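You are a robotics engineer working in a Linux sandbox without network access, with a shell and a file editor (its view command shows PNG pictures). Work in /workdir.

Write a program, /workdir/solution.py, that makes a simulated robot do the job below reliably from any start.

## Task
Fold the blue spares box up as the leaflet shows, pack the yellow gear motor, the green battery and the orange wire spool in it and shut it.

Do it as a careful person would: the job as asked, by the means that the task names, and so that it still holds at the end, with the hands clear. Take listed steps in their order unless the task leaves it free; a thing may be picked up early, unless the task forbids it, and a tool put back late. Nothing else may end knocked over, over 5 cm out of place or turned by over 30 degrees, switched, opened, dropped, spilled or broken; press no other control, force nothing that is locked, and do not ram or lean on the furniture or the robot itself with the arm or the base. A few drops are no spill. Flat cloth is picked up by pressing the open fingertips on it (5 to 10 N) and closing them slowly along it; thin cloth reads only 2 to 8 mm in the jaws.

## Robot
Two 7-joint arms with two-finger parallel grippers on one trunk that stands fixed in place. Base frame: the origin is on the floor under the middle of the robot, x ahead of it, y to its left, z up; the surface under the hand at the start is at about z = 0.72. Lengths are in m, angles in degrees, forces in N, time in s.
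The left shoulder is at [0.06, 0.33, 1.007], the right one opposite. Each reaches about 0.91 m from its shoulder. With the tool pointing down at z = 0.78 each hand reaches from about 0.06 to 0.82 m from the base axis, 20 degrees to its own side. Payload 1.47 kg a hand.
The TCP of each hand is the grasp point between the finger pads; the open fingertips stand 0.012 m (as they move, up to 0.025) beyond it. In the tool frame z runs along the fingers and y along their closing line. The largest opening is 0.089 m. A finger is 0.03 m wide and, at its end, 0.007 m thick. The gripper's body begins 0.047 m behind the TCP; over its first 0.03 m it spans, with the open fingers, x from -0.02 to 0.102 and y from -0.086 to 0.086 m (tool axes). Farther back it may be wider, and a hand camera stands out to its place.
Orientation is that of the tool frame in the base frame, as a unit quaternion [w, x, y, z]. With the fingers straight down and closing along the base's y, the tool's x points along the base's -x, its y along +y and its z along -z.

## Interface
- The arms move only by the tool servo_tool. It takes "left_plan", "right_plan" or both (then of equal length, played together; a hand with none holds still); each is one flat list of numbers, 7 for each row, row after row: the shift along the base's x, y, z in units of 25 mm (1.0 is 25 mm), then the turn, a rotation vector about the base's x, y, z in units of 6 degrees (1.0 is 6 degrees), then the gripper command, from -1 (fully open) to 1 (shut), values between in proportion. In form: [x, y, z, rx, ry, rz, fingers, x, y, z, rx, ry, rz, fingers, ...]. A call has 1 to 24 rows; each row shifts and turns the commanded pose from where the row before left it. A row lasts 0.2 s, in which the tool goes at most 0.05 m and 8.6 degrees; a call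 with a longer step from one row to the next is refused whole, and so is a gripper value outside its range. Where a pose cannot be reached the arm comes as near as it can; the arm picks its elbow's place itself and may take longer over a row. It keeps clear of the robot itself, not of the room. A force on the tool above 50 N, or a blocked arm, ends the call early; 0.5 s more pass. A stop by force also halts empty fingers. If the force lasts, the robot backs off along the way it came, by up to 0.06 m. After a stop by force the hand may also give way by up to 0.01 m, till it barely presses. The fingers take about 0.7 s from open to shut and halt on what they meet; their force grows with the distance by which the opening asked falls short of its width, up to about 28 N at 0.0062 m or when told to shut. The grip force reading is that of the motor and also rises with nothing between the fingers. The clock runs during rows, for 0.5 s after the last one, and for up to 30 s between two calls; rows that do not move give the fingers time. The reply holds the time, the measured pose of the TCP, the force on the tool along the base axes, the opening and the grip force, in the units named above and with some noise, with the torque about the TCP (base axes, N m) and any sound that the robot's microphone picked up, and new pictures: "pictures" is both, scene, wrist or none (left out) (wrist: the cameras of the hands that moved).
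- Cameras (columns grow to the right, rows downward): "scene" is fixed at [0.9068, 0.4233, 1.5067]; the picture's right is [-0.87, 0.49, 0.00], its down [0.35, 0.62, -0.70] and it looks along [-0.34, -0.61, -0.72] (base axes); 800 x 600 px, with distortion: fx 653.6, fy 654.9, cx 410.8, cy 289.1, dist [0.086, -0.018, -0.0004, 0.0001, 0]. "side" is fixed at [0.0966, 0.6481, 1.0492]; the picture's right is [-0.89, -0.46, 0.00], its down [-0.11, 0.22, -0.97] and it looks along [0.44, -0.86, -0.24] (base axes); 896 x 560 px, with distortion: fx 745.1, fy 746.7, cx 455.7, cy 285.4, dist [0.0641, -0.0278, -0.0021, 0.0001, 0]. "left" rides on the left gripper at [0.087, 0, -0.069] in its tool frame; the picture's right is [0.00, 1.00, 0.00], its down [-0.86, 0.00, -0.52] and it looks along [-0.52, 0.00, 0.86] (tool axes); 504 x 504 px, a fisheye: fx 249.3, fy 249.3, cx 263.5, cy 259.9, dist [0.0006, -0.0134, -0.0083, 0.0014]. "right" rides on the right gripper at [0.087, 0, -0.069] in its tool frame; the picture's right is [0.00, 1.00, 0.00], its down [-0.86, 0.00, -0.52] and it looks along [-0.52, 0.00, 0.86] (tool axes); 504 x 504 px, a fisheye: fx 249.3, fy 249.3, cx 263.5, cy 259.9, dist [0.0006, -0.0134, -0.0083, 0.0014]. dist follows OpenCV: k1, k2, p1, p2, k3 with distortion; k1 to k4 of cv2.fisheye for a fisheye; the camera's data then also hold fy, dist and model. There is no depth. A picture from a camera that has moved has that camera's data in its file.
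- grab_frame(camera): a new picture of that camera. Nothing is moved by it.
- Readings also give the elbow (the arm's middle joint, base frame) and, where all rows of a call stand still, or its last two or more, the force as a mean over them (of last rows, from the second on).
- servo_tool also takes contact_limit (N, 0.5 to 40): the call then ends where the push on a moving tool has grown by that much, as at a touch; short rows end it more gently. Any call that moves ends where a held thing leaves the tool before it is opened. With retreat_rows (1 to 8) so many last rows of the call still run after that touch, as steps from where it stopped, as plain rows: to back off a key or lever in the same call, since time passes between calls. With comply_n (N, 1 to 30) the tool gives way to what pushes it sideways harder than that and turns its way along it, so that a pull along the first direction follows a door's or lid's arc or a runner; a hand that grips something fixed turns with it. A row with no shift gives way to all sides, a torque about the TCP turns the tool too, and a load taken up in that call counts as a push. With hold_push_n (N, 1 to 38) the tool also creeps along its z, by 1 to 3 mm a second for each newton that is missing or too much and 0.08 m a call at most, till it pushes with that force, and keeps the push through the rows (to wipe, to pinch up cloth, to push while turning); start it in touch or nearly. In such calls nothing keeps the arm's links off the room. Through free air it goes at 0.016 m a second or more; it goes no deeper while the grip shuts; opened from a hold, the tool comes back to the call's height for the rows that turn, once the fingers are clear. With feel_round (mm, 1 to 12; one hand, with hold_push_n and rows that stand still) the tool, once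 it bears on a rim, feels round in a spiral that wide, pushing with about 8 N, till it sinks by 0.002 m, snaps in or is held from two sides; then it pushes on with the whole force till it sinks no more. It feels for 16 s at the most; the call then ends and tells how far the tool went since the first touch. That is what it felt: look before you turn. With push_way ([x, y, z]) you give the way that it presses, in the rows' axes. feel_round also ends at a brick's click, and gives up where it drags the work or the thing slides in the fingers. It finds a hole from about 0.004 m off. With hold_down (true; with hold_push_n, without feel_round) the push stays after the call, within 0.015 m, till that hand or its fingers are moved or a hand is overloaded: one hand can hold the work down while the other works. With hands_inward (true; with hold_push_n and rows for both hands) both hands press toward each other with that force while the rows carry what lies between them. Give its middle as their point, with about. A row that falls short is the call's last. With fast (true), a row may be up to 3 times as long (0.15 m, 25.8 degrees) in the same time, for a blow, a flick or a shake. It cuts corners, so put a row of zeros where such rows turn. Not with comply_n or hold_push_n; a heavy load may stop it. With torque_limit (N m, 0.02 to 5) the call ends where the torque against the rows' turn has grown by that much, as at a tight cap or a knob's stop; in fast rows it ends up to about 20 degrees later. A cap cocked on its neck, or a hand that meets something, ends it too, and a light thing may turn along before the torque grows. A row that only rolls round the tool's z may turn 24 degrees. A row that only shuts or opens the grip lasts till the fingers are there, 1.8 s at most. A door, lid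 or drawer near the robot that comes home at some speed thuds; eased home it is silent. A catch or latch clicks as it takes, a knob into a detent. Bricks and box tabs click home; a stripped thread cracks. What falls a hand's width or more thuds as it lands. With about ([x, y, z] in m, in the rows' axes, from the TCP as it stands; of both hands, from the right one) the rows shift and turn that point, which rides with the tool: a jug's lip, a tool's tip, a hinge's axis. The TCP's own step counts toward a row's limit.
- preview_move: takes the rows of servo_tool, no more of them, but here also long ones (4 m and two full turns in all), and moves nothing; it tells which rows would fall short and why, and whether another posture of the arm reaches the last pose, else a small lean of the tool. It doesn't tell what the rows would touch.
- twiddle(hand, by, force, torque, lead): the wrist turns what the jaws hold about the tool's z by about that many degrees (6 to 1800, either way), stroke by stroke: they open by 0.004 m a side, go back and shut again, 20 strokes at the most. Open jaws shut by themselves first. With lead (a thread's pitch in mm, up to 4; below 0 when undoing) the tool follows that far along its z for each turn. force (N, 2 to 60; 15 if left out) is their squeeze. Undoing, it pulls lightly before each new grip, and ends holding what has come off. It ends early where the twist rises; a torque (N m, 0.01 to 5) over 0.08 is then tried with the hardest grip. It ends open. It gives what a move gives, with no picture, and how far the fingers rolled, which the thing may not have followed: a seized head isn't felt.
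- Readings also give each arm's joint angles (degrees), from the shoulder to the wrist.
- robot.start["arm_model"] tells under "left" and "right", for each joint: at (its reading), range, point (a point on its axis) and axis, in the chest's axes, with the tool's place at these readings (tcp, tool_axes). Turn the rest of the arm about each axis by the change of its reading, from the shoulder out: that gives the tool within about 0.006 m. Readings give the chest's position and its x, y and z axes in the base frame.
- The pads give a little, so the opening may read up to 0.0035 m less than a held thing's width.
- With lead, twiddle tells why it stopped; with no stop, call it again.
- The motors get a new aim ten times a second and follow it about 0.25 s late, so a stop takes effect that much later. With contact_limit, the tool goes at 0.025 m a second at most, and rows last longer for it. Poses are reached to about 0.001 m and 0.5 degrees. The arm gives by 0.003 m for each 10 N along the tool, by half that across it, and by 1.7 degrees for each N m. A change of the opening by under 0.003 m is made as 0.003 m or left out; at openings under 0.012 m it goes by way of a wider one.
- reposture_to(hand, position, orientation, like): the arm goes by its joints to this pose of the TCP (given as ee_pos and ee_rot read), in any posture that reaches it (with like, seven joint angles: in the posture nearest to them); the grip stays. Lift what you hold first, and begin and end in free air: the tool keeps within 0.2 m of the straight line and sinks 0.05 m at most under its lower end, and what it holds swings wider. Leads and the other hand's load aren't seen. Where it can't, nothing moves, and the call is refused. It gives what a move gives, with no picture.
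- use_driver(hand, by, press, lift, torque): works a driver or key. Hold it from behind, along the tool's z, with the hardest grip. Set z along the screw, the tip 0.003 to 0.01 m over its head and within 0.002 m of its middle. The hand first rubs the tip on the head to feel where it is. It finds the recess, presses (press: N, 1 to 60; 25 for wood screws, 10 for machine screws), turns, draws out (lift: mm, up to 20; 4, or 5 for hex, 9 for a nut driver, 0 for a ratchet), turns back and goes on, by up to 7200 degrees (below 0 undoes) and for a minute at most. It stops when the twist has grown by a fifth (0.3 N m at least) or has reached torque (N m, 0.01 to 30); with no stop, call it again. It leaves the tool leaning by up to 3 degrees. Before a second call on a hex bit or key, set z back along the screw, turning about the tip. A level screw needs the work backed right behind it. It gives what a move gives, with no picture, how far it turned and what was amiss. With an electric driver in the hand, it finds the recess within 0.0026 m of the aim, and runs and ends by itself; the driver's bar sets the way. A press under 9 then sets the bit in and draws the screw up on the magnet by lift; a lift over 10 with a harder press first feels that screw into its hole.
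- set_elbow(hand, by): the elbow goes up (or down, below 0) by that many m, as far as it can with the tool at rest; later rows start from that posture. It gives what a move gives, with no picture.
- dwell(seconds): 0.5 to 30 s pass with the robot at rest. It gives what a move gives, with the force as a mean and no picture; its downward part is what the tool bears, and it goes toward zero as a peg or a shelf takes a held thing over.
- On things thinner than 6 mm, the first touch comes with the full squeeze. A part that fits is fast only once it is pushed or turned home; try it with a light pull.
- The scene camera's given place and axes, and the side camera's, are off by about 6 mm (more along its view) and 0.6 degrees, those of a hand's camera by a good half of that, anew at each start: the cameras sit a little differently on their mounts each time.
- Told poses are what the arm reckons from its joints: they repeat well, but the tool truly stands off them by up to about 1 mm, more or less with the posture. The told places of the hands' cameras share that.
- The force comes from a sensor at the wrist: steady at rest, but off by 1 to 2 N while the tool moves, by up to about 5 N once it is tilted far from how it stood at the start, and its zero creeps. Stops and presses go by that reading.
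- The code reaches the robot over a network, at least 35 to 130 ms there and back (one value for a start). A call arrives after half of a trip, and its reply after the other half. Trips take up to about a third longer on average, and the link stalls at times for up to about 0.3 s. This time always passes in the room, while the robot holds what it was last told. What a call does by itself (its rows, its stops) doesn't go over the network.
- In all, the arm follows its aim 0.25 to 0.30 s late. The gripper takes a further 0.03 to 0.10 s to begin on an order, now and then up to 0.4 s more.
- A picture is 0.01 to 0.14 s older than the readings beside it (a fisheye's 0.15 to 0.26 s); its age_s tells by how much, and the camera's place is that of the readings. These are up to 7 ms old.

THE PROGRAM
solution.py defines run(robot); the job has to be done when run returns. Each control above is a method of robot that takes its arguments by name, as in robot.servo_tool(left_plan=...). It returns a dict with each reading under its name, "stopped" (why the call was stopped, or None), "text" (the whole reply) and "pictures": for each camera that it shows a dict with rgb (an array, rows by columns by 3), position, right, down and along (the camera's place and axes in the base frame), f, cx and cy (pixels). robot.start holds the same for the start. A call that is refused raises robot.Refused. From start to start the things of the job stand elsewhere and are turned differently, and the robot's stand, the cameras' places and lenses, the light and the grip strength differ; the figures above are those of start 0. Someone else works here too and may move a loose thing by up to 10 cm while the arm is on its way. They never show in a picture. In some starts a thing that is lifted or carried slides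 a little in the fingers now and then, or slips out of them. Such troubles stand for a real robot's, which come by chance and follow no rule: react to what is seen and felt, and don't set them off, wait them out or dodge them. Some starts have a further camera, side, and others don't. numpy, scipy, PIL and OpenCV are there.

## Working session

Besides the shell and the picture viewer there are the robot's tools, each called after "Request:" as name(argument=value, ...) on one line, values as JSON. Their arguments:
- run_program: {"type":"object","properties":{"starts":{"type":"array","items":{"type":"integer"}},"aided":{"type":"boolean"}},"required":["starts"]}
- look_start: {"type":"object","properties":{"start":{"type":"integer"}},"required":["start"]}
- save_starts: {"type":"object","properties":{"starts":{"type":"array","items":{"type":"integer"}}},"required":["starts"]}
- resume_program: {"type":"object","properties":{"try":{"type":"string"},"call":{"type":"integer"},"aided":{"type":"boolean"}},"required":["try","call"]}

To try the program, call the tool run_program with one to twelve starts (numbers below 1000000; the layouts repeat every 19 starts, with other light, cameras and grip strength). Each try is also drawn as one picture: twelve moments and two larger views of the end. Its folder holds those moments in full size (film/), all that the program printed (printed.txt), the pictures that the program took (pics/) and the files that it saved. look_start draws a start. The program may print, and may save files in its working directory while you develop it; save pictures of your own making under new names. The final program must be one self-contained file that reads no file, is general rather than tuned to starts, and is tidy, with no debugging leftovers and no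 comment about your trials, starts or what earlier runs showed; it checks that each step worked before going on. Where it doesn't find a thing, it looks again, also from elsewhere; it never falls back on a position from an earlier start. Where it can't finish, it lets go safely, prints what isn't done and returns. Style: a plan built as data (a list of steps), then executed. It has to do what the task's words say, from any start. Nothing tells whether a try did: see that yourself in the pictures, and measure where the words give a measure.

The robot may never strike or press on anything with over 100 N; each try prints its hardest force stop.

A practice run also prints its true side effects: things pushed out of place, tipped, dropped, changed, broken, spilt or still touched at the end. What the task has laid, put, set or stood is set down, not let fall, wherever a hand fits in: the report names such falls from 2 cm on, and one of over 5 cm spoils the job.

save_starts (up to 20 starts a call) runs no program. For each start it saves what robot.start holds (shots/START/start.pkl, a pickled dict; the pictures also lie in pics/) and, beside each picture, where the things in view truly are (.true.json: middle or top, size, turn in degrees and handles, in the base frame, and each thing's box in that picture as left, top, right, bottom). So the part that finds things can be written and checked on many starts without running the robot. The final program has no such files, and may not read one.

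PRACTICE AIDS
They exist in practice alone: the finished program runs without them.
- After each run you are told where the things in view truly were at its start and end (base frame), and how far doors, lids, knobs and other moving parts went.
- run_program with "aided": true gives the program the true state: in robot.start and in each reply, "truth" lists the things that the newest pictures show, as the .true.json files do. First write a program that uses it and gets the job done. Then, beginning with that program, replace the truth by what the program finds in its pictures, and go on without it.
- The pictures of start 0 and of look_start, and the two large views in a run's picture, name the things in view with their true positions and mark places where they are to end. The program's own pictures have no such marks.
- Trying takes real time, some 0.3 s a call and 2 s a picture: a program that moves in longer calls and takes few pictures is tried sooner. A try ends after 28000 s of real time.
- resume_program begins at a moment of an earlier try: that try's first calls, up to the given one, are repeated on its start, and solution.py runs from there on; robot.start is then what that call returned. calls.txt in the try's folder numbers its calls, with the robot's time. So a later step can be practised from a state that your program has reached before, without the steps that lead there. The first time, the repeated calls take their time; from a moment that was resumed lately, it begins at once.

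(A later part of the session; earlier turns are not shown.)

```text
truly, at the end (base frame, m): blue spares box middle [0.483, 0.108, 0.722], turned 54.0 degrees; yellow gear motor middle [0.619, -0.111, 0.735], turned -169.0 degrees; blue spares box inside top [0.481, 0.109, 0.723], turned 54.0 degrees; green battery middle [0.534, -0.125, 0.733], turned 101.0 degrees; orange wire spool middle [0.448, -0.142, 0.738], turned 101.0 degrees; picking tray middle [0.532, -0.126, 0.724], turned 101.0 degrees; blue spares box right lid wing middle [0.406, 0.277, 0.722], turned to -0.0 degrees (shut 90.0, open 0.0); blue spares box left front ear middle [0.491, -0.024, 0.722], turned to 0.0 degrees (shut 90.0, open 0.0); blue spares box right back ear middle [0.474, 0.229, 0.742], turned to -31.2 degrees (shut 90.0, open 0.0); blue spares box left side middle [0.423, 0.025, 0.722], turned to 0.1 degrees (shut 90.0, open 0.0); blue spares box lid flap middle [0.295, 0.244, 0.722], turned to -0.0 degrees (shut 90.0, open 0.0); blue spares box lid middle [0.354, 0.201, 0.722], turned to -0.1 degrees (shut 90.0, open 0.0); blue spares box left back ear middle [0.357, 0.073, 0.722], turned to 0.1 degrees (shut 90.0, open 0.0); blue spares box inner wall middle [0.588, 0.031, 0.722], turned to -0.0 degrees (shut 90.0, open 0.0); blue spares box wall top middle [0.569, 0.045, 0.722], turned to -0.0 degrees (shut 90.0, open 0.0); blue spares box front wall middle [0.549, 0.059, 0.722], turned to 0.0 degrees (shut 90.0, open 0.0)
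truly, parts that move: blue spares box right back ear turns from 90 (shut) to 0 (open) degrees: 0 at the start, -61.4 to 0.1 on the way, -31.2 at the end; blue spares box back wall turns from 90 (shut) to 0 (open) degrees: -0 at the start, -0 to 0.2 on the way, 0 at the end; blue spares box right lid wing turns from 90 (shut) to 0 (open) degrees: 0 at the start, 0 to 0 on the way, -0 at the end; blue spares box right side turns from 90 (shut) to 0 (open) degrees: 0 at the start, 0 to 155.3 on the way, 91.4 at the end; blue spares box lid turns from 90 (shut) to 0 (open) degrees: -0 at the start, -0.1 to -0 on the way, -0.1 at the end; blue spares box right front ear turns from 90 (shut) to 0 (open) degrees: -0 at the start, -61.4 to -0 on the way, -31.2 at the end; blue spares box lid flap turns from 90 (shut) to 0 (open) degrees: 0 at the start, 0 to 0 on the way, -0 at the end; blue spares box left back ear turns from 90 (shut) to 0 (open) degrees: 0 at the start, 0 to 0.1 on the way, 0.1 at the end
le "solution.py", line 1554, in run
    else: _run(spy)
          ~~~~^^^^^
  File "solution.py", line 1442, in run
    perform(job, plan[0], plan[1:])
    ~~~~~~~^^^^^^^^^^^^^^^^^^^^^^^^
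  File "solution.py", line 1533, in perform
    _perform(job,step,later)
    ~~~~~~~~^^^^^^^^^^^^^^^^
  File "solution.py", line 1413, in perform
    job.look(step, smooth=not trouble)
    ~~~~~~~~^^^^^^^^^^^^^^^^^^^^^^^^^^
  File "solution.py", line 1501, in g
    r=f(s,*a,**k); after(s,r,*a,**k); return r
                   ~~~~~^^^^^^^^^^^^
TypeError: <lambda>() got an unexpected keyword argument 'smooth'

start 22: the program ran to its end; ended at 144 s after 89 calls; force stops 0; side effects: none; picture: runs/056_start22/film.png
truly, at the start (base frame, m): blue spares box middle [0.444, 0.013, 0.721], turned -54.0 degrees; yellow gear motor middle [0.548, -0.174, 0.735], turned -103.0 degrees; blue spares box inside top [0.445, 0.014, 0.723], turned -54.0 degrees; green battery middle [0.526, -0.257, 0.733], turned 167.0 degrees; orange wire spool middle [0.506, -0.341, 0.738], turned 167.0 degrees; blue spares box back wall middle [0.51, 0.062, 0.721], turned to -0.0 degrees (shut 90.0, open 0.0); blue spares box left back ear middle [0.449, 0.143, 0.721], turned to 0.0 degrees (shut 90.0, open 0.0); blue spares box left side middle [0.383, 0.096, 0.721], turned to 0.0 degrees (shut 90.0, open 0.0); blue spares box lid middle [0.572, 0.107, 0.721], turned to -0.0 degrees (shut 90.0, open 0.0); blue spares box left lid wing middle [0.52, 0.183, 0.721], turned to 0.0 degrees (shut 90.0, open 0.0); blue spares box front wall middle [0.377, -0.035, 0.721], turned to -0.0 degrees (shut 90.0, open 0.0); blue spares box left front ear middle [0.316, 0.046, 0.721], turned to -0.0 degrees (shut 90.0, open 0.0); blue spares box right back ear middle [0.57, -0.021, 0.721], turned to 0.0 degrees (shut 90.0, open 0.0); blue spares box right side middle [0.504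, -0.069, 0.721], turned to 0.0 degrees (shut 90.0, open 0.0); blue spares box wall top middle [0.358, -0.05, 0.721], turned to -0.0 degrees (shut 90.0, open 0.0); blue spares box right lid wing middle [0.629, 0.034, 0.721], turned to 0.0 degrees (shut 90.0, open 0.0)
truly, at the end (base frame, m): blue spares box middle [0.445, 0.012, 0.721], turned -54.0 degrees; yellow gear motor middle [0.548, -0.174, 0.735], turned -103.0 degrees; blue spares box inside top [0.447, 0.013, 0.723], turned -54.0 degrees; green battery middle [0.526, -0.257, 0.733], turned 167.0 degrees; orange wire spool middle [0.506, -0.341, 0.738], turned 167.0 degrees; picking tray middle [0.526, -0.259, 0.724], turned 167.0 degrees; blue spares box right front ear middle [0.438, -0.12, 0.722], turned to 0.0 degrees (shut 90.0, open 0.0); blue spares box left lid wing middle [0.521, 0.182, 0.722], turned to -0.0 degrees (shut 90.0, open 0.0); blue spares box left back ear middle [0.454, 0.133, 0.742], turned to -29.9 degrees (shut 90.0, open 0.0); blue spares box right side middle [0.506, -0.07, 0.722], turned to 0.1 degrees (shut 90.0, open 0.0); blue spares box inner wall middle [0.341, -0.065, 0.722], turned to -0.0 degrees (shut 90.0, open 0.0); blue spares box wall top middle [0.36, -0.051, 0.722], turned to -0.0 degrees (shut 90.0, open 0.0); blue spares box front wall middle [0.379, -0.037, 0.722], turned to 0.0 degrees (shut 90.0, open 0.0); blue spares box left side middle [0.397, 0.078, 0.742], turned to 90.8 degrees (shut 90.0, open 0.0); blue spares box lid middle [0.574, 0.107, 0.722], turned to -0.1 degrees (shut 90.0, open 0.0); blue spares box lid flap middle [0.632, 0.15, 0.722], turned to -0.0 degrees (shut 90.0, open 0.0)
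truly, parts that move: blue spares box back wall turns from 90 (shut) to 0 (open) degrees: -0 at the start, -0 to 0.2 on the way, 0 at the end; blue spares box left back ear turns from 90 (shut) to 0 (open) degrees: 0 at the start, -57 to 0.1 on the way, -29.9 at the end; blue spares box left side turns from 90 (shut) to 0 (open) degrees: 0 at the start, 0 to 153.9 on the way, 90.8 at the end; blue spares box lid turns from 90 (shut) to 0 (open) degrees: -0 at the start, -0.1 to -0 on the way, -0.1 at the end; blue spares box left lid wing turns from 90 (shut) to 0 (open) degrees: 0 at the start, 0 to 0 on the way, -0 at the end; blue spares box front wall turns from 90 (shut) to 0 (open) degrees: -0 at the start, -0 to -0 on the way, 0 at the end; blue spares box left front ear turns from 90 (shut) to 0 (open) degrees: -0 at the start, -57.1 to -0 on the way, -29.9 at the end; blue spares box right back ear turns from 90 (shut) to 0 (open) degrees: 0 at the start, 0 to 0.1 on the way, 0.1 at the end
le "solution.py", line 1554, in run
    else: _run(spy)
          ~~~~^^^^^
  File "solution.py", line 1442, in run
    perform(job, plan[0], plan[1:])
    ~~~~~~~^^^^^^^^^^^^^^^^^^^^^^^^
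  File "solution.py", line 1533, in perform
    _perform(job,step,later)
    ~~~~~~~~^^^^^^^^^^^^^^^^
  File "solution.py", line 1413, in perform
    job.look(step, smooth=not trouble)
    ~~~~~~~~^^^^^^^^^^^^^^^^^^^^^^^^^^
  File "solution.py", line 1501, in g
    r=f(s,*a,**k); after(s,r,*a,**k); return r
                   ~~~~~^^^^^^^^^^^^
TypeError: <lambda>() got an unexpected keyword argument 'smooth'

start 23: the program ran to its end; ended at 143 s after 94 calls; force stops 0; side effects: none; picture: runs/056_start23/film.png
truly, at the start (base frame, m): blue spares box middle [0.489, 0.028, 0.721], turned 43.0 degrees; yellow gear motor middle [0.61, -0.225, 0.735], turned -180.0 degrees; blue spares box inside top [0.488, 0.03, 0.723], turned 43.0 degrees; green battery middle [0.524, -0.223, 0.733], turned 90.0 degrees; orange wire spool middle [0.437, -0.224, 0.738], turned 90.0 degrees; blue spares box back wall middle [0.433, 0.088, 0.721], turned to -0.0 degrees (shut 90.0, open 0.0); blue spares box right back ear middle [0.507, 0.158, 0.721], turned to 0.0 degrees (shut 90.0, open 0.0); blue spares box lid middle [0.38, 0.144, 0.721], turned to -0.0 degrees (shut 90.0, open 0.0); blue spares box right side middle [0.564, 0.099, 0.721], turned to 0.0 degrees (shut 90.0, open 0.0); blue spares box right lid wing middle [0.445, 0.209, 0.721], turned to 0.0 degrees (shut 90.0, open 0.0); blue spares box left back ear middle [0.359, 0.017, 0.721], turned to 0.0 degrees (shut 90.0, open 0.0); blue spares box left lid wing middle [0.311, 0.082, 0.721], turned to 0.0 degrees (shut 90.0, open 0.0); blue spares box left side middle [0.415, -0.042, 0.721], turned to 0.0 degrees (shut 90.0, open 0.0); blue spares box lid flap middle [0.33, 0.197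, 0.721], turned to 0.0 degrees (shut 90.0, open 0.0); blue spares box front wall middle [0.546, -0.031, 0.721], turned to -0.0 degrees (shut 90.0, open 0.0); blue spares box right front ear middle [0.621, 0.038, 0.721], turned to -0.0 degrees (shut 90.0, open 0.0)
truly, at the end (base frame, m): blue spares box middle [0.489, 0.028, 0.721], turned 44.0 degrees; yellow gear motor middle [0.61, -0.225, 0.735], turned -180.0 degrees; blue spares box inside top [0.488, 0.029, 0.723], turned 44.0 degrees; green battery middle [0.524, -0.223, 0.733], turned 90.0 degrees; orange wire spool middle [0.437, -0.224, 0.738], turned 90.0 degrees; picking tray middle [0.522, -0.223, 0.724], turned 90.0 degrees; blue spares box left front ear middle [0.474, -0.103, 0.722], turned to 0.0 degrees (shut 90.0, open 0.0); blue spares box right lid wing middle [0.444, 0.208, 0.722], turned to -0.0 degrees (shut 90.0, open 0.0); blue spares box lid flap middle [0.329, 0.195, 0.722], turned to -0.0 degrees (shut 90.0, open 0.0); blue spares box left side middle [0.416, -0.043, 0.722], turned to 0.1 degrees (shut 90.0, open 0.0); blue spares box right back ear middle [0.503, 0.149, 0.742], turned to -33.6 degrees (shut 90.0, open 0.0); blue spares box lid middle [0.379, 0.143, 0.722], turned to -0.1 degrees (shut 90.0, open 0.0); blue spares box inner wall middle [0.579, -0.066, 0.722], turned to -0.0 degrees (shut 90.0, open 0.0); blue spares box wall top middle [0.563, -0.049, 0.722], turned to -0.0 degrees (shut 90.0, open 0.0); blue spares box front wall middle [0.546, -0.032, 0.722], turned to 0.0 degrees (shut 90.0, open 0.0); blue spares box left back ear middle [0.359, 0.016, 0.722], turned to 0.1 degrees (shut 90.0, open 0.0)
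truly, parts that move: blue spares box back wall turns from 90 (shut) to 0 (open) degrees: -0 at the start, -0 to 0.2 on the way, 0.1 at the end; blue spares box right back ear turns from 90 (shut) to 0 (open) degrees: 0 at the start, -65.5 to 0.1 on the way, -33.6 at the end; blue spares box lid turns from 90 (shut) to 0 (open) degrees: -0 at the start, -0.1 to -0 on the way, -0.1 at the end; blue spares box right side turns from 90 (shut) to 0 (open) degrees: 0 at the start, 0 to 156.6 on the way, 92.3 at the end; blue spares box right lid wing turns from 90 (shut) to 0 (open) degrees: 0 at the start, 0 to 0 on the way, -0 at the end; blue spares box left back ear turns from 90 (shut) to 0 (open) degrees: 0 at the start, 0 to 0.1 on the way, 0.1 at the end; blue spares box left lid wing turns from 90 (shut) to 0 (open) degrees: 0 at the start, 0 to 0 on the way, -0 at the end; blue spares box left side turns from 90 (shut) to 0 (open) degrees: 0 at the start, 0 to 0.1 on the way, 0.1 at the end
le "solution.py", line 1554, in run
    else: _run(spy)
          ~~~~^^^^^
  File "solution.py", line 1442, in run
    perform(job, plan[0], plan[1:])
    ~~~~~~~^^^^^^^^^^^^^^^^^^^^^^^^
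  File "solution.py", line 1533, in perform
    _perform(job,step,later)
    ~~~~~~~~^^^^^^^^^^^^^^^^
  File "solution.py", line 1413, in perform
    job.look(step, smooth=not trouble)
    ~~~~~~~~^^^^^^^^^^^^^^^^^^^^^^^^^^
  File "solution.py", line 1501, in g
    r=f(s,*a,**k); after(s,r,*a,**k); return r
                   ~~~~~^^^^^^^^^^^^
TypeError: <lambda>() got an unexpected keyword argument 'smooth'

start 24: the program ran to its end; ended at 135 s after 90 calls; force stops 0; side effects: none; picture: runs/056_start24/film.png
truly, at the start (base frame, m): blue spares box middle [0.508, 0.16, 0.721], turned -107.0 degrees; yellow gear motor middle [0.516, -0.081, 0.735], turned -12.0 degrees; blue spares box inside top [0.51, 0.16, 0.723], turned -107.0 degrees; green battery middle [0.6, -0.1, 0.733], turned -102.0 degrees; orange wire spool middle [0.685, -0.118, 0.738], turned -102.0 degrees; blue spares box left back ear middle [0.616, 0.234, 0.721], turned to 0.0 degrees (shut 90.0, open 0.0); blue spares box left side middle [0.538, 0.258, 0.721], turned to 0.0 degrees (shut 90.0, open 0.0); blue spares box left lid wing middle [0.69, 0.201, 0.721], turned to 0.0 degrees (shut 90.0, open 0.0); blue spares box left front ear middle [0.457, 0.282, 0.721], turned to -0.0 degrees (shut 90.0, open 0.0); blue spares box back wall middle [0.587, 0.136, 0.721], turned to -0.0 degrees (shut 90.0, open 0.0); blue spares box lid middle [0.661, 0.114, 0.721], turned to -0.0 degrees (shut 90.0, open 0.0); blue spares box front wall middle [0.429, 0.184, 0.721], turned to -0.0 degrees (shut 90.0, open 0.0); blue spares box wall top middle [0.406, 0.191, 0.721], turned to -0.0 degrees (shut 90.0, open 0.0); blue spares box inner wall middle [0.384, 0.198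, 0.721], turned to 0.0 degrees (shut 90.0, open 0.0); blue spares box lid flap middle [0.73, 0.093, 0.721], turned to 0.0 degrees (shut 90.0, open 0.0); blue spares box right back ear middle [0.557, 0.039, 0.721], turned to 0.0 degrees (shut 90.0, open 0.0)
truly, at the end (base frame, m): blue spares box middle [0.51, 0.16, 0.722], turned -107.0 degrees; yellow gear motor middle [0.516, -0.081, 0.735], turned -12.0 degrees; blue spares box inside top [0.511, 0.159, 0.723], turned -107.0 degrees; green battery middle [0.6, -0.1, 0.733], turned -102.0 degrees; orange wire spool middle [0.685, -0.118, 0.738], turned -102.0 degrees; blue spares box left front ear middle [0.462, 0.274, 0.743], turned to -36.0 degrees (shut 90.0, open 0.0); picking tray middle [0.602, -0.101, 0.724], turned -102.0 degrees; blue spares box left side middle [0.533, 0.237, 0.742], turned to 92.8 degrees (shut 90.0, open 0.0); blue spares box right side middle [0.48, 0.062, 0.722], turned to 0.1 degrees (shut 90.0, open 0.0); blue spares box right back ear middle [0.558, 0.038, 0.722], turned to 0.1 degrees (shut 90.0, open 0.0); blue spares box right front ear middle [0.4, 0.086, 0.722], turned to 0.0 degrees (shut 90.0, open 0.0); blue spares box inner wall middle [0.386, 0.197, 0.722], turned to -0.0 degrees (shut 90.0, open 0.0); blue spares box wall top middle [0.408, 0.191, 0.722], turned to -0.0 degrees (shut 90.0, open 0.0); blue spares box front wall middle [0.431, 0.184, 0.722], turned to 0.0 degrees (shut 90.0, open 0.0); blue spares box left back ear middle [0.611, 0.227, 0.743], turned to -36.0 degrees (shut 90.0, open 0.0); blue spares box right lid wing middle [0.638, 0.025, 0.722], turned to -0.0 degrees (shut 90.0, open 0.0)
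truly, parts that move: blue spares box left back ear turns from 90 (shut) to 0 (open) degrees: 0 at the start, -67.2 to 0.1 on the way, -36 at the end; blue spares box left side turns from 90 (shut) to 0 (open) degrees: 0 at the start, 0 to 157.1 on the way, 92.8 at the end; blue spares box left lid wing turns from 90 (shut) to 0 (open) degrees: 0 at the start, 0 to 0 on the way, -0 at the end; blue spares box left front ear turns from 90 (shut) to 0 (open) degrees: -0 at the start, -67.2 to -0 on the way, -36 at the end; blue spares box back wall turns from 90 (shut) to 0 (open) degrees: -0 at the start, -0 to 0.2 on the way, 0.1 at the end; blue spares box lid turns from 90 (shut) to 0 (open) degrees: -0 at the start, -0.1 to -0 on the way, -0.1 at the end; blue spares box front wall turns from 90 (shut) to 0 (open) degrees: -0 at the start, -0 to -0 on the way, 0 at the end; blue spares box wall top turns from 90 (shut) to 0 (open) degrees: -0 at the start, -0 to -0 on the way, -0 at the end
le "solution.py", line 1554, in run
    else: _run(spy)
          ~~~~^^^^^
  File "solution.py", line 1442, in run
    perform(job, plan[0], plan[1:])
    ~~~~~~~^^^^^^^^^^^^^^^^^^^^^^^^
  File "solution.py", line 1533, in perform
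    _perform(job,step,later)
    ~~~~~~~~^^^^^^^^^^^^^^^^
  File "solution.py", line 1413, in perform
    job.look(step, smooth=not trouble)
    ~~~~~~~~^^^^^^^^^^^^^^^^^^^^^^^^^^
  File "solution.py", line 1501, in g
    r=f(s,*a,**k); after(s,r,*a,**k); return r
                   ~~~~~^^^^^^^^^^^^
TypeError: <lambda>() got an unexpected keyword argument 'smooth'

start 25: the program ran to its end; ended at 145 s after 93 calls; force stops 0; side effects: none; picture: runs/056_start25/film.png
truly, at the start (base frame, m): blue spares box middle [0.527, 0.143, 0.721], turned -60.0 degrees; yellow gear motor middle [0.677, -0.087, 0.735], turned -113.0 degrees; blue spares box inside top [0.528, 0.144, 0.723], turned -60.0 degrees; green battery middle [0.642, -0.166, 0.733], turned 157.0 degrees; orange wire spool middle [0.609, -0.246, 0.738], turned 157.0 degrees; blue spares box left front ear middle [0.403, 0.189, 0.721], turned to -0.0 degrees (shut 90.0, open 0.0); blue spares box left side middle [0.476, 0.231, 0.721], turned to 0.0 degrees (shut 90.0, open 0.0); blue spares box front wall middle [0.456, 0.101, 0.721], turned to -0.0 degrees (shut 90.0, open 0.0); blue spares box wall top middle [0.435, 0.089, 0.721], turned to -0.0 degrees (shut 90.0, open 0.0); blue spares box inner wall middle [0.415, 0.078, 0.721], turned to 0.0 degrees (shut 90.0, open 0.0); blue spares box left back ear middle [0.546, 0.272, 0.721], turned to 0.0 degrees (shut 90.0, open 0.0); blue spares box back wall middle [0.598, 0.184, 0.721], turned to -0.0 degrees (shut 90.0, open 0.0); blue spares box right front ear middle [0.505, 0.012, 0.721], turned to -0.0 degrees (shut 90.0, open 0.0); picking tray middle [0.641, -0.168, 0.724], turned 157.0 degrees; blue spares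 box right side middle [0.578, 0.054, 0.721], turned to 0.0 degrees (shut 90.0, open 0.0); blue spares box left lid wing middle [0.621, 0.303, 0.721], turned to 0.0 degrees (shut 90.0, open 0.0)
truly, at the end (base frame, m): blue spares box middle [0.527, 0.144, 0.721], turned -60.0 degrees; yellow gear motor middle [0.677, -0.087, 0.735], turned -113.0 degrees; blue spares box inside top [0.529, 0.145, 0.723], turned -60.0 degrees; green battery middle [0.642, -0.166, 0.733], turned 157.0 degrees; orange wire spool middle [0.609, -0.246, 0.738], turned 157.0 degrees; blue spares box right front ear middle [0.506, 0.022, 0.742], turned to -33.7 degrees (shut 90.0, open 0.0); picking tray middle [0.641, -0.168, 0.724], turned 157.0 degrees; blue spares box inner wall middle [0.415, 0.079, 0.722], turned to -0.0 degrees (shut 90.0, open 0.0); blue spares box left back ear middle [0.547, 0.273, 0.722], turned to 0.1 degrees (shut 90.0, open 0.0); blue spares box wall top middle [0.435, 0.091, 0.722], turned to -0.0 degrees (shut 90.0, open 0.0); blue spares box right side middle [0.568, 0.074, 0.742], turned to 92.2 degrees (shut 90.0, open 0.0); blue spares box left side middle [0.476, 0.233, 0.722], turned to 0.1 degrees (shut 90.0, open 0.0); blue spares box front wall middle [0.456, 0.103, 0.722], turned to 0.0 degrees (shut 90.0, open 0.0); blue spares box left lid wing middle [0.621, 0.305, 0.722], turned to -0.0 degrees (shut 90.0, open 0.0); blue spares box left front ear middle [0.404, 0.19, 0.722], turned to 0.0 degrees (shut 90.0, open 0.0); blue spares box right back ear middle [0.641, 0.102, 0.742], turned to -33.7 degrees (shut 90.0, open 0.0)
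truly, parts that move: blue spares box left front ear turns from 90 (shut) to 0 (open) degrees: -0 at the start, -0 to -0 on the way, 0 at the end; blue spares box left side turns from 90 (shut) to 0 (open) degrees: 0 at the start, 0 to 0.1 on the way, 0.1 at the end; blue spares box front wall turns from 90 (shut) to 0 (open) degrees: -0 at the start, -0 to -0 on the way, 0 at the end; blue spares box wall top turns from 90 (shut) to 0 (open) degrees: -0 at the start, -0 to -0 on the way, -0 at the end; blue spares box inner wall turns from 90 (shut) to 0 (open) degrees: 0 at the start, 0 to 0 on the way, -0 at the end; blue spares box left back ear turns from 90 (shut) to 0 (open) degrees: 0 at the start, 0 to 0.1 on the way, 0.1 at the end; blue spares box back wall turns from 90 (shut) to 0 (open) degrees: -0 at the start, -0 to 0.2 on the way, 0 at the end; blue spares box right front ear turns from 90 (shut) to 0 (open) degrees: -0 at the start, -64.7 to -0 on the way, -33.7 at the end
le "solution.py", line 1554, in run
    else: _run(spy)
          ~~~~^^^^^
  File "solution.py", line 1442, in run
    perform(job, plan[0], plan[1:])
    ~~~~~~~^^^^^^^^^^^^^^^^^^^^^^^^
  File "solution.py", line 1533, in perform
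    _perform(job,step,later)
    ~~~~~~~~^^^^^^^^^^^^^^^^
  File "solution.py", line 1413, in perform
    job.look(step, smooth=not trouble)
    ~~~~~~~~^^^^^^^^^^^^^^^^^^^^^^^^^^
  File "solution.py", line 1501, in g
    r=f(s,*a,**k); after(s,r,*a,**k); return r
                   ~~~~~^^^^^^^^^^^^
TypeError: <lambda>() got an unexpected keyword argument 'smooth'

start 26: the program ran to its end; ended at 140 s after 92 calls; force stops 0; side effects: none; picture: runs/056_start26/film.png
truly, at the start (base frame, m): blue spares box middle [0.462, 0.052, 0.721], turned 26.0 degrees; yellow gear motor middle [0.567, -0.24, 0.735], turned 160.0 degrees; blue spares box inside top [0.461, 0.054, 0.723], turned 26.0 degrees; green battery middle [0.487, -0.209, 0.733], turned 70.0 degrees; orange wire spool middle [0.405, -0.18, 0.738], turned 70.0 degrees; picking tray middle [0.485, -0.209, 0.724], turned 70.0 degrees; blue spares box left back ear middle [0.335, 0.082, 0.721], turned to 0.0 degrees (shut 90.0, open 0.0); blue spares box back wall middle [0.426, 0.127, 0.721], turned to -0.0 degrees (shut 90.0, open 0.0); blue spares box left side middle [0.37, 0.008, 0.721], turned to 0.0 degrees (shut 90.0, open 0.0); blue spares box inner wall middle [0.518, -0.064, 0.721], turned to 0.0 degrees (shut 90.0, open 0.0); blue spares box left lid wing middle [0.309, 0.158, 0.721], turned to 0.0 degrees (shut 90.0, open 0.0); blue spares box lid middle [0.393, 0.196, 0.721], turned to -0.0 degrees (shut 90.0, open 0.0); blue spares box wall top middle [0.508, -0.043, 0.721], turned to -0.0 degrees (shut 90.0, open 0.0); blue spares box left front ear middle [0.406, -0.067, 0.721], turned to -0.0 degrees (shut 90.0, open 0.0); blue spares box front wall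 middle [0.497, -0.022, 0.721], turned to -0.0 degrees (shut 90.0, open 0.0); blue spares box right back ear middle [0.518, 0.17, 0.721], turned to 0.0 degrees (shut 90.0, open 0.0)
truly, at the end (base frame, m): blue spares box middle [0.461, 0.052, 0.721], turned 26.0 degrees; yellow gear motor middle [0.567, -0.24, 0.735], turned 160.0 degrees; blue spares box inside top [0.46, 0.054, 0.723], turned 26.0 degrees; green battery middle [0.487, -0.209, 0.733], turned 70.0 degrees; orange wire spool middle [0.405, -0.18, 0.738], turned 70.0 degrees; picking tray middle [0.485, -0.209, 0.724], turned 70.0 degrees; blue spares box left front ear middle [0.406, -0.068, 0.722], turned to 0.0 degrees (shut 90.0, open 0.0); blue spares box lid flap middle [0.36, 0.261, 0.722], turned to -0.0 degrees (shut 90.0, open 0.0); blue spares box right lid wing middle [0.473, 0.238, 0.722], turned to -0.0 degrees (shut 90.0, open 0.0); blue spares box inner wall middle [0.518, -0.064, 0.722], turned to -0.0 degrees (shut 90.0, open 0.0); blue spares box wall top middle [0.507, -0.043, 0.722], turned to -0.0 degrees (shut 90.0, open 0.0); blue spares box front wall middle [0.497, -0.022, 0.722], turned to 0.0 degrees (shut 90.0, open 0.0); blue spares box lid middle [0.391, 0.196, 0.722], turned to -0.1 degrees (shut 90.0, open 0.0); blue spares box left side middle [0.369, 0.008, 0.722], turned to 0.1 degrees (shut 90.0, open 0.0); blue spares box right back ear middle [0.512, 0.163, 0.743], turned to -36.2 degrees (shut 90.0, open 0.0); blue spares box right front ear middle [0.581, 0.023, 0.743], turned to -36.2 degrees (shut 90.0, open 0.0)
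truly, parts that move: blue spares box left back ear turns from 90 (shut) to 0 (open) degrees: 0 at the start, 0 to 0.1 on the way, 0.1 at the end; blue spares box back wall turns from 90 (shut) to 0 (open) degrees: -0 at the start, -0 to 0.2 on the way, 0 at the end; blue spares box left side turns from 90 (shut) to 0 (open) degrees: 0 at the start, 0 to 0.1 on the way, 0.1 at the end; blue spares box inner wall turns from 90 (shut) to 0 (open) degrees: 0 at the start, 0 to 0 on the way, -0 at the end; blue spares box left lid wing turns from 90 (shut) to 0 (open) degrees: 0 at the start, 0 to 0 on the way, 0 at the end; blue spares box lid turns from 90 (shut) to 0 (open) degrees: -0 at the start, -0.1 to -0 on the way, -0.1 at the end; blue spares box wall top turns from 90 (shut) to 0 (open) degrees: -0 at the start, -0 to -0 on the way, -0 at the end; blue spares box left front ear turns from 90 (shut) to 0 (open) degrees: -0 at the start, -0 to -0 on the way, 0 at the end
le "solution.py", line 1554, in run
    else: _run(spy)
          ~~~~^^^^^
  File "solution.py", line 1442, in run
    perform(job, plan[0], plan[1:])
    ~~~~~~~^^^^^^^^^^^^^^^^^^^^^^^^
  File "solution.py", line 1533, in perform
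    _perform(job,step,later)
    ~~~~~~~~^^^^^^^^^^^^^^^^
  File "solution.py", line 1413, in perform
    job.look(step, smooth=not trouble)
    ~~~~~~~~^^^^^^^^^^^^^^^^^^^^^^^^^^
  File "solution.py", line 1501, in g
    r=f(s,*a,**k); after(s,r,*a,**k); return r
                   ~~~~~^^^^^^^^^^^^
TypeError: <lambda>() got an unexpected keyword argument 'smooth'

start 27: the program ran to its end; ended at 134 s after 89 calls; force stops 0; side effects: none; picture: runs/056_start27/film.png
truly, at the start (base frame, m): blue spares box middle [0.363, 0.038, 0.721], turned -92.0 degrees; yellow gear motor middle [0.534, -0.153, 0.735], turned -176.0 degrees; blue spares box inside top [0.364, 0.038, 0.723], turned -92.0 degrees; green battery middle [0.448, -0.156, 0.733], turned 94.0 degrees; orange wire spool middle [0.361, -0.162, 0.738], turned 94.0 degrees; blue spares box left back ear middle [0.448, 0.137, 0.721], turned to 0.0 degrees (shut 90.0, open 0.0); blue spares box back wall middle [0.445, 0.035, 0.721], turned to -0.0 degrees (shut 90.0, open 0.0); blue spares box left lid wing middle [0.528, 0.124, 0.721], turned to 0.0 degrees (shut 90.0, open 0.0); blue spares box left side middle [0.367, 0.14, 0.721], turned to 0.0 degrees (shut 90.0, open 0.0); blue spares box lid middle [0.522, 0.032, 0.721], turned to -0.0 degrees (shut 90.0, open 0.0); blue spares box lid flap middle [0.594, 0.029, 0.721], turned to 0.0 degrees (shut 90.0, open 0.0); blue spares box left front ear middle [0.283, 0.143, 0.721], turned to -0.0 degrees (shut 90.0, open 0.0); blue spares box right back ear middle [0.441, -0.067, 0.721], turned to 0.0 degrees (shut 90.0, open 0.0); blue spares box right lid wing middle [0.521, -0.06, 0.721], turned to 0.0 degrees (shut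 90.0, open 0.0); blue spares box front wall middle [0.281, 0.041, 0.721], turned to -0.0 degrees (shut 90.0, open 0.0); picking tray middle [0.446, -0.157, 0.724], turned 94.0 degrees
truly, at the end (base frame, m): blue spares box middle [0.363, 0.037, 0.721], turned -92.0 degrees; yellow gear motor middle [0.534, -0.153, 0.735], turned -176.0 degrees; blue spares box inside top [0.365, 0.037, 0.723], turned -92.0 degrees; green battery middle [0.448, -0.156, 0.733], turned 94.0 degrees; orange wire spool middle [0.361, -0.162, 0.738], turned 94.0 degrees; picking tray middle [0.446, -0.157, 0.724], turned 94.0 degrees; blue spares box left side middle [0.366, 0.12, 0.742], turned to 87.3 degrees (shut 90.0, open 0.0); blue spares box right side middle [0.36, -0.065, 0.722], turned to 0.1 degrees (shut 90.0, open 0.0); blue spares box right back ear middle [0.442, -0.067, 0.722], turned to 0.2 degrees (shut 90.0, open 0.0); blue spares box left back ear middle [0.447, 0.123, 0.742], turned to -15.8 degrees (shut 90.0, open 0.0); blue spares box left front ear middle [0.283, 0.129, 0.742], turned to -15.8 degrees (shut 90.0, open 0.0); blue spares box right front ear middle [0.276, -0.062, 0.722], turned to 0.0 degrees (shut 90.0, open 0.0); blue spares box right lid wing middle [0.522, -0.06, 0.722], turned to -0.0 degrees (shut 90.0, open 0.0); blue spares box left lid wing middle [0.528, 0.124, 0.722], turned to -0.0 degrees (shut 90.0, open 0.0); blue spares box back wall middle [0.445, 0.035, 0.722], turned to 0.0 degrees (shut 90.0, open 0.0); blue spares box front wall middle [0.281, 0.04, 0.722], turned to 0.0 degrees (shut 90.0, open 0.0)
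truly, parts that move: blue spares box left back ear turns from 90 (shut) to 0 (open) degrees: 0 at the start, -34 to 0.1 on the way, -15.8 at the end; blue spares box back wall turns from 90 (shut) to 0 (open) degrees: -0 at the start, -0 to 0.2 on the way, 0 at the end; blue spares box left lid wing turns from 90 (shut) to 0 (open) degrees: 0 at the start, 0 to 0 on the way, -0 at the end; blue spares box left side turns from 90 (shut) to 0 (open) degrees: 0 at the start, 0 to 147.9 on the way, 87.3 at the end; blue spares box lid turns from 90 (shut) to 0 (open) degrees: -0 at the start, -0.1 to -0 on the way, -0 at the end; blue spares box lid flap turns from 90 (shut) to 0 (open) degrees: 0 at the start, 0 to 0 on the way, -0 at the end; blue spares box left front ear turns from 90 (shut) to 0 (open) degrees: -0 at the start, -34.1 to -0 on the way, -15.8 at the end; blue spares box right back ear turns from 90 (shut) to 0 (open) degrees: 0 at the start, 0 to 0.2 on the way, 0.2 at the end
le "solution.py", line 1554, in run
    else: _run(spy)
          ~~~~^^^^^
  File "solution.py", line 1442, in run
    perform(job, plan[0], plan[1:])
    ~~~~~~~^^^^^^^^^^^^^^^^^^^^^^^^
  File "solution.py", line 1533, in perform
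    _perform(job,step,later)
    ~~~~~~~~^^^^^^^^^^^^^^^^
  File "solution.py", line 1413, in perform
    job.look(step, smooth=not trouble)
    ~~~~~~~~^^^^^^^^^^^^^^^^^^^^^^^^^^
  File "solution.py", line 1501, in g
    r=f(s,*a,**k); after(s,r,*a,**k); return r
                   ~~~~~^^^^^^^^^^^^
TypeError: <lambda>() got an unexpected keyword argument 'smooth'

start 28: the program ran to its end; ended at 145 s after 93 calls; force stops 0; side effects: none; picture: runs/056_start28/film.png
truly, at the start (base frame, m): blue spares box middle [0.434, 0.119, 0.721], turned 156.0 degrees; yellow gear motor middle [0.473, -0.215, 0.735], turned -52.0 degrees; blue spares box inside top [0.433, 0.118, 0.723], turned 156.0 degrees; green battery middle [0.525, -0.283, 0.733], turned -142.0 degrees; orange wire spool middle [0.578, -0.352, 0.738], turned -142.0 degrees; picking tray middle [0.526, -0.285, 0.724], turned -142.0 degrees; blue spares box back wall middle [0.4, 0.044, 0.721], turned to -0.0 degrees (shut 90.0, open 0.0); blue spares box left side middle [0.527, 0.077, 0.721], turned to 0.0 degrees (shut 90.0, open 0.0); blue spares box front wall middle [0.468, 0.194, 0.721], turned to -0.0 degrees (shut 90.0, open 0.0); blue spares box left back ear middle [0.493, 0.003, 0.721], turned to 0.0 degrees (shut 90.0, open 0.0); blue spares box wall top middle [0.478, 0.216, 0.721], turned to -0.0 degrees (shut 90.0, open 0.0); blue spares box left front ear middle [0.561, 0.153, 0.721], turned to -0.0 degrees (shut 90.0, open 0.0); blue spares box right side middle [0.341, 0.162, 0.721], turned to 0.0 degrees (shut 90.0, open 0.0); blue spares box inner wall middle [0.487, 0.237, 0.721], turned to 0.0 degrees (shut 90.0, open 0.0); blue spares box right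 back ear middle [0.307, 0.087, 0.721], turned to 0.0 degrees (shut 90.0, open 0.0); blue spares box lid middle [0.368, -0.026, 0.721], turned to -0.0 degrees (shut 90.0, open 0.0)
truly, at the end (base frame, m): blue spares box middle [0.433, 0.121, 0.721], turned 155.0 degrees; yellow gear motor middle [0.473, -0.215, 0.735], turned -52.0 degrees; blue spares box inside top [0.432, 0.119, 0.723], turned 155.0 degrees; green battery middle [0.525, -0.283, 0.733], turned -142.0 degrees; orange wire spool middle [0.578, -0.352, 0.738], turned -142.0 degrees; picking tray middle [0.526, -0.285, 0.724], turned -142.0 degrees; blue spares box right front ear middle [0.375, 0.239, 0.722], turned to 0.0 degrees (shut 90.0, open 0.0); blue spares box lid flap middle [0.337, -0.09, 0.722], turned to -0.0 degrees (shut 90.0, open 0.0); blue spares box inner wall middle [0.487, 0.239, 0.722], turned to -0.0 degrees (shut 90.0, open 0.0); blue spares box left lid wing middle [0.449, -0.065, 0.722], turned to -0.0 degrees (shut 90.0, open 0.0); blue spares box wall top middle [0.477, 0.217, 0.722], turned to -0.0 degrees (shut 90.0, open 0.0); blue spares box front wall middle [0.467, 0.196, 0.722], turned to 0.0 degrees (shut 90.0, open 0.0); blue spares box lid middle [0.367, -0.024, 0.722], turned to -0.0 degrees (shut 90.0, open 0.0); blue spares box right side middle [0.34, 0.163, 0.722], turned to 0.2 degrees (shut 90.0, open 0.0); blue spares box left back ear middle [0.482, 0.011, 0.742], turned to -21.7 degrees (shut 90.0, open 0.0); blue spares box left front ear middle [0.55, 0.158, 0.742], turned to -21.7 degrees (shut 90.0, open 0.0)
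truly, parts that move: blue spares box back wall turns from 90 (shut) to 0 (open) degrees: -0 at the start, -0 to 0.2 on the way, 0 at the end; blue spares box left side turns from 90 (shut) to 0 (open) degrees: 0 at the start, 0 to 151.5 on the way, 89.2 at the end; blue spares box front wall turns from 90 (shut) to 0 (open) degrees: -0 at the start, -0 to -0 on the way, 0 at the end; blue spares box left back ear turns from 90 (shut) to 0 (open) degrees: 0 at the start, -47.3 to 0.1 on the way, -21.7 at the end; blue spares box wall top turns from 90 (shut) to 0 (open) degrees: -0 at the start, -0 to -0 on the way, -0 at the end; blue spares box left front ear turns from 90 (shut) to 0 (open) degrees: -0 at the start, -47.4 to -0 on the way, -21.7 at the end; blue spares box right side turns from 90 (shut) to 0 (open) degrees: 0 at the start, 0 to 0.2 on the way, 0.2 at the end; blue spares box inner wall turns from 90 (shut) to 0 (open) degrees: 0 at the start, 0 to 0 on the way, -0 at the end
le "solution.py", line 1554, in run
    else: _run(spy)
          ~~~~^^^^^
  File "solution.py", line 1442, in run
    perform(job, plan[0], plan[1:])
    ~~~~~~~^^^^^^^^^^^^^^^^^^^^^^^^
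  File "solution.py", line 1533, in perform
    _perform(job,step,later)
    ~~~~~~~~^^^^^^^^^^^^^^^^
  File "solution.py", line 1413, in perform
    job.look(step, smooth=not trouble)
    ~~~~~~~~^^^^^^^^^^^^^^^^^^^^^^^^^^
  File "solution.py", line 1501, in g
    r=f(s,*a,**k); after(s,r,*a,**k); return r
                   ~~~~~^^^^^^^^^^^^
TypeError: <lambda>() got an unexpected keyword argument 'smooth'

start 29: the program ran to its end; ended at 147 s after 95 calls; force stops 0; side effects: none; picture: runs/056_start29/film.png
truly, at the start (base frame, m): blue spares box middle [0.562, 0.166, 0.721], turned 47.0 degrees; yellow gear motor middle [0.546, -0.257, 0.735], turned 84.0 degrees; blue spares box inside top [0.561, 0.167, 0.723], turned 47.0 degrees; green battery middle [0.556, -0.171, 0.733], turned -6.0 degrees; orange wire spool middle [0.565, -0.085, 0.738], turned -6.0 degrees; picking tray middle [0.556, -0.169, 0.724], turned -6.0 degrees; blue spares box back wall middle [0.502, 0.222, 0.721], turned to -0.0 degrees (shut 90.0, open 0.0); blue spares box right side middle [0.632, 0.241, 0.721], turned to 0.0 degrees (shut 90.0, open 0.0); blue spares box right back ear middle [0.571, 0.296, 0.721], turned to 0.0 degrees (shut 90.0, open 0.0); blue spares box front wall middle [0.623, 0.111, 0.721], turned to -0.0 degrees (shut 90.0, open 0.0); blue spares box lid middle [0.445, 0.274, 0.721], turned to -0.0 degrees (shut 90.0, open 0.0); blue spares box right front ear middle [0.693, 0.185, 0.721], turned to -0.0 degrees (shut 90.0, open 0.0); blue spares box left side middle [0.493, 0.091, 0.721], turned to 0.0 degrees (shut 90.0, open 0.0); blue spares box wall top middle [0.641, 0.094, 0.721], turned to -0.0 degrees (shut 90.0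, open 0.0); blue spares box left back ear middle [0.433, 0.147, 0.721], turned to 0.0 degrees (shut 90.0, open 0.0); blue spares box right lid wing middle [0.506, 0.344, 0.721], turned to 0.0 degrees (shut 90.0, open 0.0)
truly, at the end (base frame, m): blue spares box middle [0.563, 0.167, 0.722], turned 48.0 degrees; yellow gear motor middle [0.546, -0.257, 0.735], turned 84.0 degrees; blue spares box inside top [0.562, 0.168, 0.723], turned 48.0 degrees; green battery middle [0.556, -0.171, 0.733], turned -6.0 degrees; orange wire spool middle [0.565, -0.085, 0.738], turned -6.0 degrees; picking tray middle [0.556, -0.169, 0.724], turned -6.0 degrees; blue spares box right lid wing middle [0.506, 0.344, 0.722], turned to -0.0 degrees (shut 90.0, open 0.0); blue spares box lid flap middle [0.392, 0.323, 0.722], turned to -0.0 degrees (shut 90.0, open 0.0); blue spares box left front ear middle [0.557, 0.035, 0.722], turned to 0.0 degrees (shut 90.0, open 0.0); blue spares box left side middle [0.495, 0.092, 0.722], turned to 0.1 degrees (shut 90.0, open 0.0); blue spares box lid middle [0.446, 0.274, 0.722], turned to -0.1 degrees (shut 90.0, open 0.0); blue spares box right back ear middle [0.569, 0.289, 0.742], turned to -33.7 degrees (shut 90.0, open 0.0); blue spares box left back ear middle [0.434, 0.147, 0.722], turned to 0.1 degrees (shut 90.0, open 0.0); blue spares box back wall middle [0.502, 0.223, 0.722], turned to 0.0 degrees (shut 90.0, open 0.0); blue spares box wall top middle [0.642, 0.096, 0.722], turned to -0.0 degrees (shut 90.0, open 0.0); blue spares box front wall middle [0.624, 0.112, 0.722], turned to 0.0 degrees (shut 90.0, open 0.0)
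truly, parts that move: blue spares box back wall turns from 90 (shut) to 0 (open) degrees: -0 at the start, -0 to 0.2 on the way, 0 at the end; blue spares box right side turns from 90 (shut) to 0 (open) degrees: 0 at the start, 0 to 157.1 on the way, 92.3 at the end; blue spares box right back ear turns from 90 (shut) to 0 (open) degrees: 0 at the start, -66.8 to 0.1 on the way, -33.7 at the end; blue spares box front wall turns from 90 (shut) to 0 (open) degrees: -0 at the start, -0 to -0 on the way, 0 at the end; blue spares box lid turns from 90 (shut) to 0 (open) degrees: -0 at the start, -0.1 to -0 on the way, -0.1 at the end; blue spares box right front ear turns from 90 (shut) to 0 (open) degrees: -0 at the start, -66.9 to -0 on the way, -33.6 at the end; blue spares box left side turns from 90 (shut) to 0 (open) degrees: 0 at the start, 0 to 0.1 on the way, 0.1 at the end; blue spares box wall top turns from 90 (shut) to 0 (open) degrees: -0 at the start, -0 to -0 on the way, -0 at the end
le "solution.py", line 1554, in run
    else: _run(spy)
          ~~~~^^^^^
  File "solution.py", line 1442, in run
    perform(job, plan[0], plan[1:])
    ~~~~~~~^^^^^^^^^^^^^^^^^^^^^^^^
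  File "solution.py", line 1533, in perform
    _perform(job,step,later)
    ~~~~~~~~^^^^^^^^^^^^^^^^
  File "solution.py", line 1413, in perform
    job.look(step, smooth=not trouble)
    ~~~~~~~~^^^^^^^^^^^^^^^^^^^^^^^^^^
  File "solution.py", line 1501, in g
    r=f(s,*a,**k); after(s,r,*a,**k); return r
                   ~~~~~^^^^^^^^^^^^
TypeError: <lambda>() got an unexpected keyword argument 'smooth'

start 30: the program ran to its end; ended at 137 s after 89 calls; force stops 0; side effects: none; picture: runs/056_start30/film.png
truly, at the start (base frame, m): blue spares box middle [0.48, -0.029, 0.721], turned -16.0 degrees; yellow gear motor middle [0.617, -0.309, 0.735], turned 180.0 degrees; blue spares box inside top [0.481, -0.027, 0.723], turned -16.0 degrees; green battery middle [0.531, -0.306, 0.733], turned 90.0 degrees; orange wire spool middle [0.444, -0.306, 0.738], turned 90.0 degrees; picking tray middle [0.529, -0.306, 0.724], turned 90.0 degrees; blue spares box left back ear middle [0.404, 0.077, 0.721], turned to 0.0 degrees (shut 90.0, open 0.0); blue spares box left side middle [0.382, -0.001, 0.721], turned to 0.0 degrees (shut 90.0, open 0.0); blue spares box back wall middle [0.503, 0.05, 0.721], turned to -0.0 degrees (shut 90.0, open 0.0); blue spares box left lid wing middle [0.436, 0.152, 0.721], turned to 0.0 degrees (shut 90.0, open 0.0); blue spares box left front ear middle [0.359, -0.082, 0.721], turned to -0.0 degrees (shut 90.0, open 0.0); blue spares box lid middle [0.523, 0.125, 0.721], turned to -0.0 degrees (shut 90.0, open 0.0); blue spares box inner wall middle [0.445, -0.154, 0.721], turned to 0.0 degrees (shut 90.0, open 0.0); blue spares box front wall middle [0.458, -0.108, 0.721], turned to -0.0 degrees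 (shut 90.0, open 0.0); blue spares box wall top middle [0.451, -0.131, 0.721], turned to -0.0 degrees (shut 90.0, open 0.0); blue spares box right back ear middle [0.6, 0.022, 0.721], turned to 0.0 degrees (shut 90.0, open 0.0)
truly, at the end (base frame, m): blue spares box middle [0.479, -0.029, 0.721], turned -16.0 degrees; yellow gear motor middle [0.617, -0.309, 0.735], turned 180.0 degrees; blue spares box inside top [0.48, -0.028, 0.723], turned -16.0 degrees; green battery middle [0.531, -0.306, 0.733], turned 90.0 degrees; orange wire spool middle [0.444, -0.306, 0.738], turned 90.0 degrees; blue spares box right side middle [0.556, -0.052, 0.742], turned to 93.4 degrees (shut 90.0, open 0.0); blue spares box right back ear middle [0.591, 0.018, 0.743], turned to -38.0 degrees (shut 90.0, open 0.0); blue spares box right front ear middle [0.55, -0.131, 0.743], turned to -38.0 degrees (shut 90.0, open 0.0); blue spares box left side middle [0.381, -0.001, 0.722], turned to 0.1 degrees (shut 90.0, open 0.0); blue spares box front wall middle [0.456, -0.108, 0.722], turned to 0.0 degrees (shut 90.0, open 0.0); blue spares box back wall middle [0.502, 0.05, 0.722], turned to 0.1 degrees (shut 90.0, open 0.0); blue spares box left front ear middle [0.358, -0.082, 0.722], turned to 0.0 degrees (shut 90.0, open 0.0); blue spares box wall top middle [0.45, -0.131, 0.722], turned to -0.0 degrees (shut 90.0, open 0.0); blue spares box left back ear middle [0.404, 0.077, 0.722], turned to 0.2 degrees (shut 90.0, open 0.0); blue spares box inner wall middle [0.443, -0.154, 0.722], turned to -0.0 degrees (shut 90.0, open 0.0); blue spares box right lid wing middle [0.612, 0.101, 0.722], turned to -0.0 degrees (shut 90.0, open 0.0)
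truly, parts that move: blue spares box left back ear turns from 90 (shut) to 0 (open) degrees: 0 at the start, 0 to 0.2 on the way, 0.2 at the end; blue spares box left side turns from 90 (shut) to 0 (open) degrees: 0 at the start, 0 to 0.1 on the way, 0.1 at the end; blue spares box back wall turns from 90 (shut) to 0 (open) degrees: -0 at the start, -0 to 0.2 on the way, 0.1 at the end; blue spares box left lid wing turns from 90 (shut) to 0 (open) degrees: 0 at the start, 0 to 0 on the way, -0 at the end; blue spares box left front ear turns from 90 (shut) to 0 (open) degrees: -0 at the start, -0 to -0 on the way, 0 at the end; blue spares box lid turns from 90 (shut) to 0 (open) degrees: -0 at the start, -0.1 to -0 on the way, -0.1 at the end; blue spares box inner wall turns from 90 (shut) to 0 (open) degrees: 0 at the start, 0 to 0 on the way, -0 at the end; blue spares box front wall turns from 90 (shut) to 0 (open) degrees: -0 at the start, -0 to -0 on the way, 0 at the end
Stopped because reposture_to was refused: it found no way there; nothing moved. Not done: fold the right side; fold the left side; fold the right front ear in; fold the left front ear in; fold the right back ear in; fold the left back ear in; square the right side; square the left side; roll the front wall over and lock it; fold the back wall up; lay the lid back; fold the right wing; fold the left wing; fold the tuck; stand the back wall up again; pack the yellow gear motor; pack the green battery; pack the orange wire spool; shut the lid
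```

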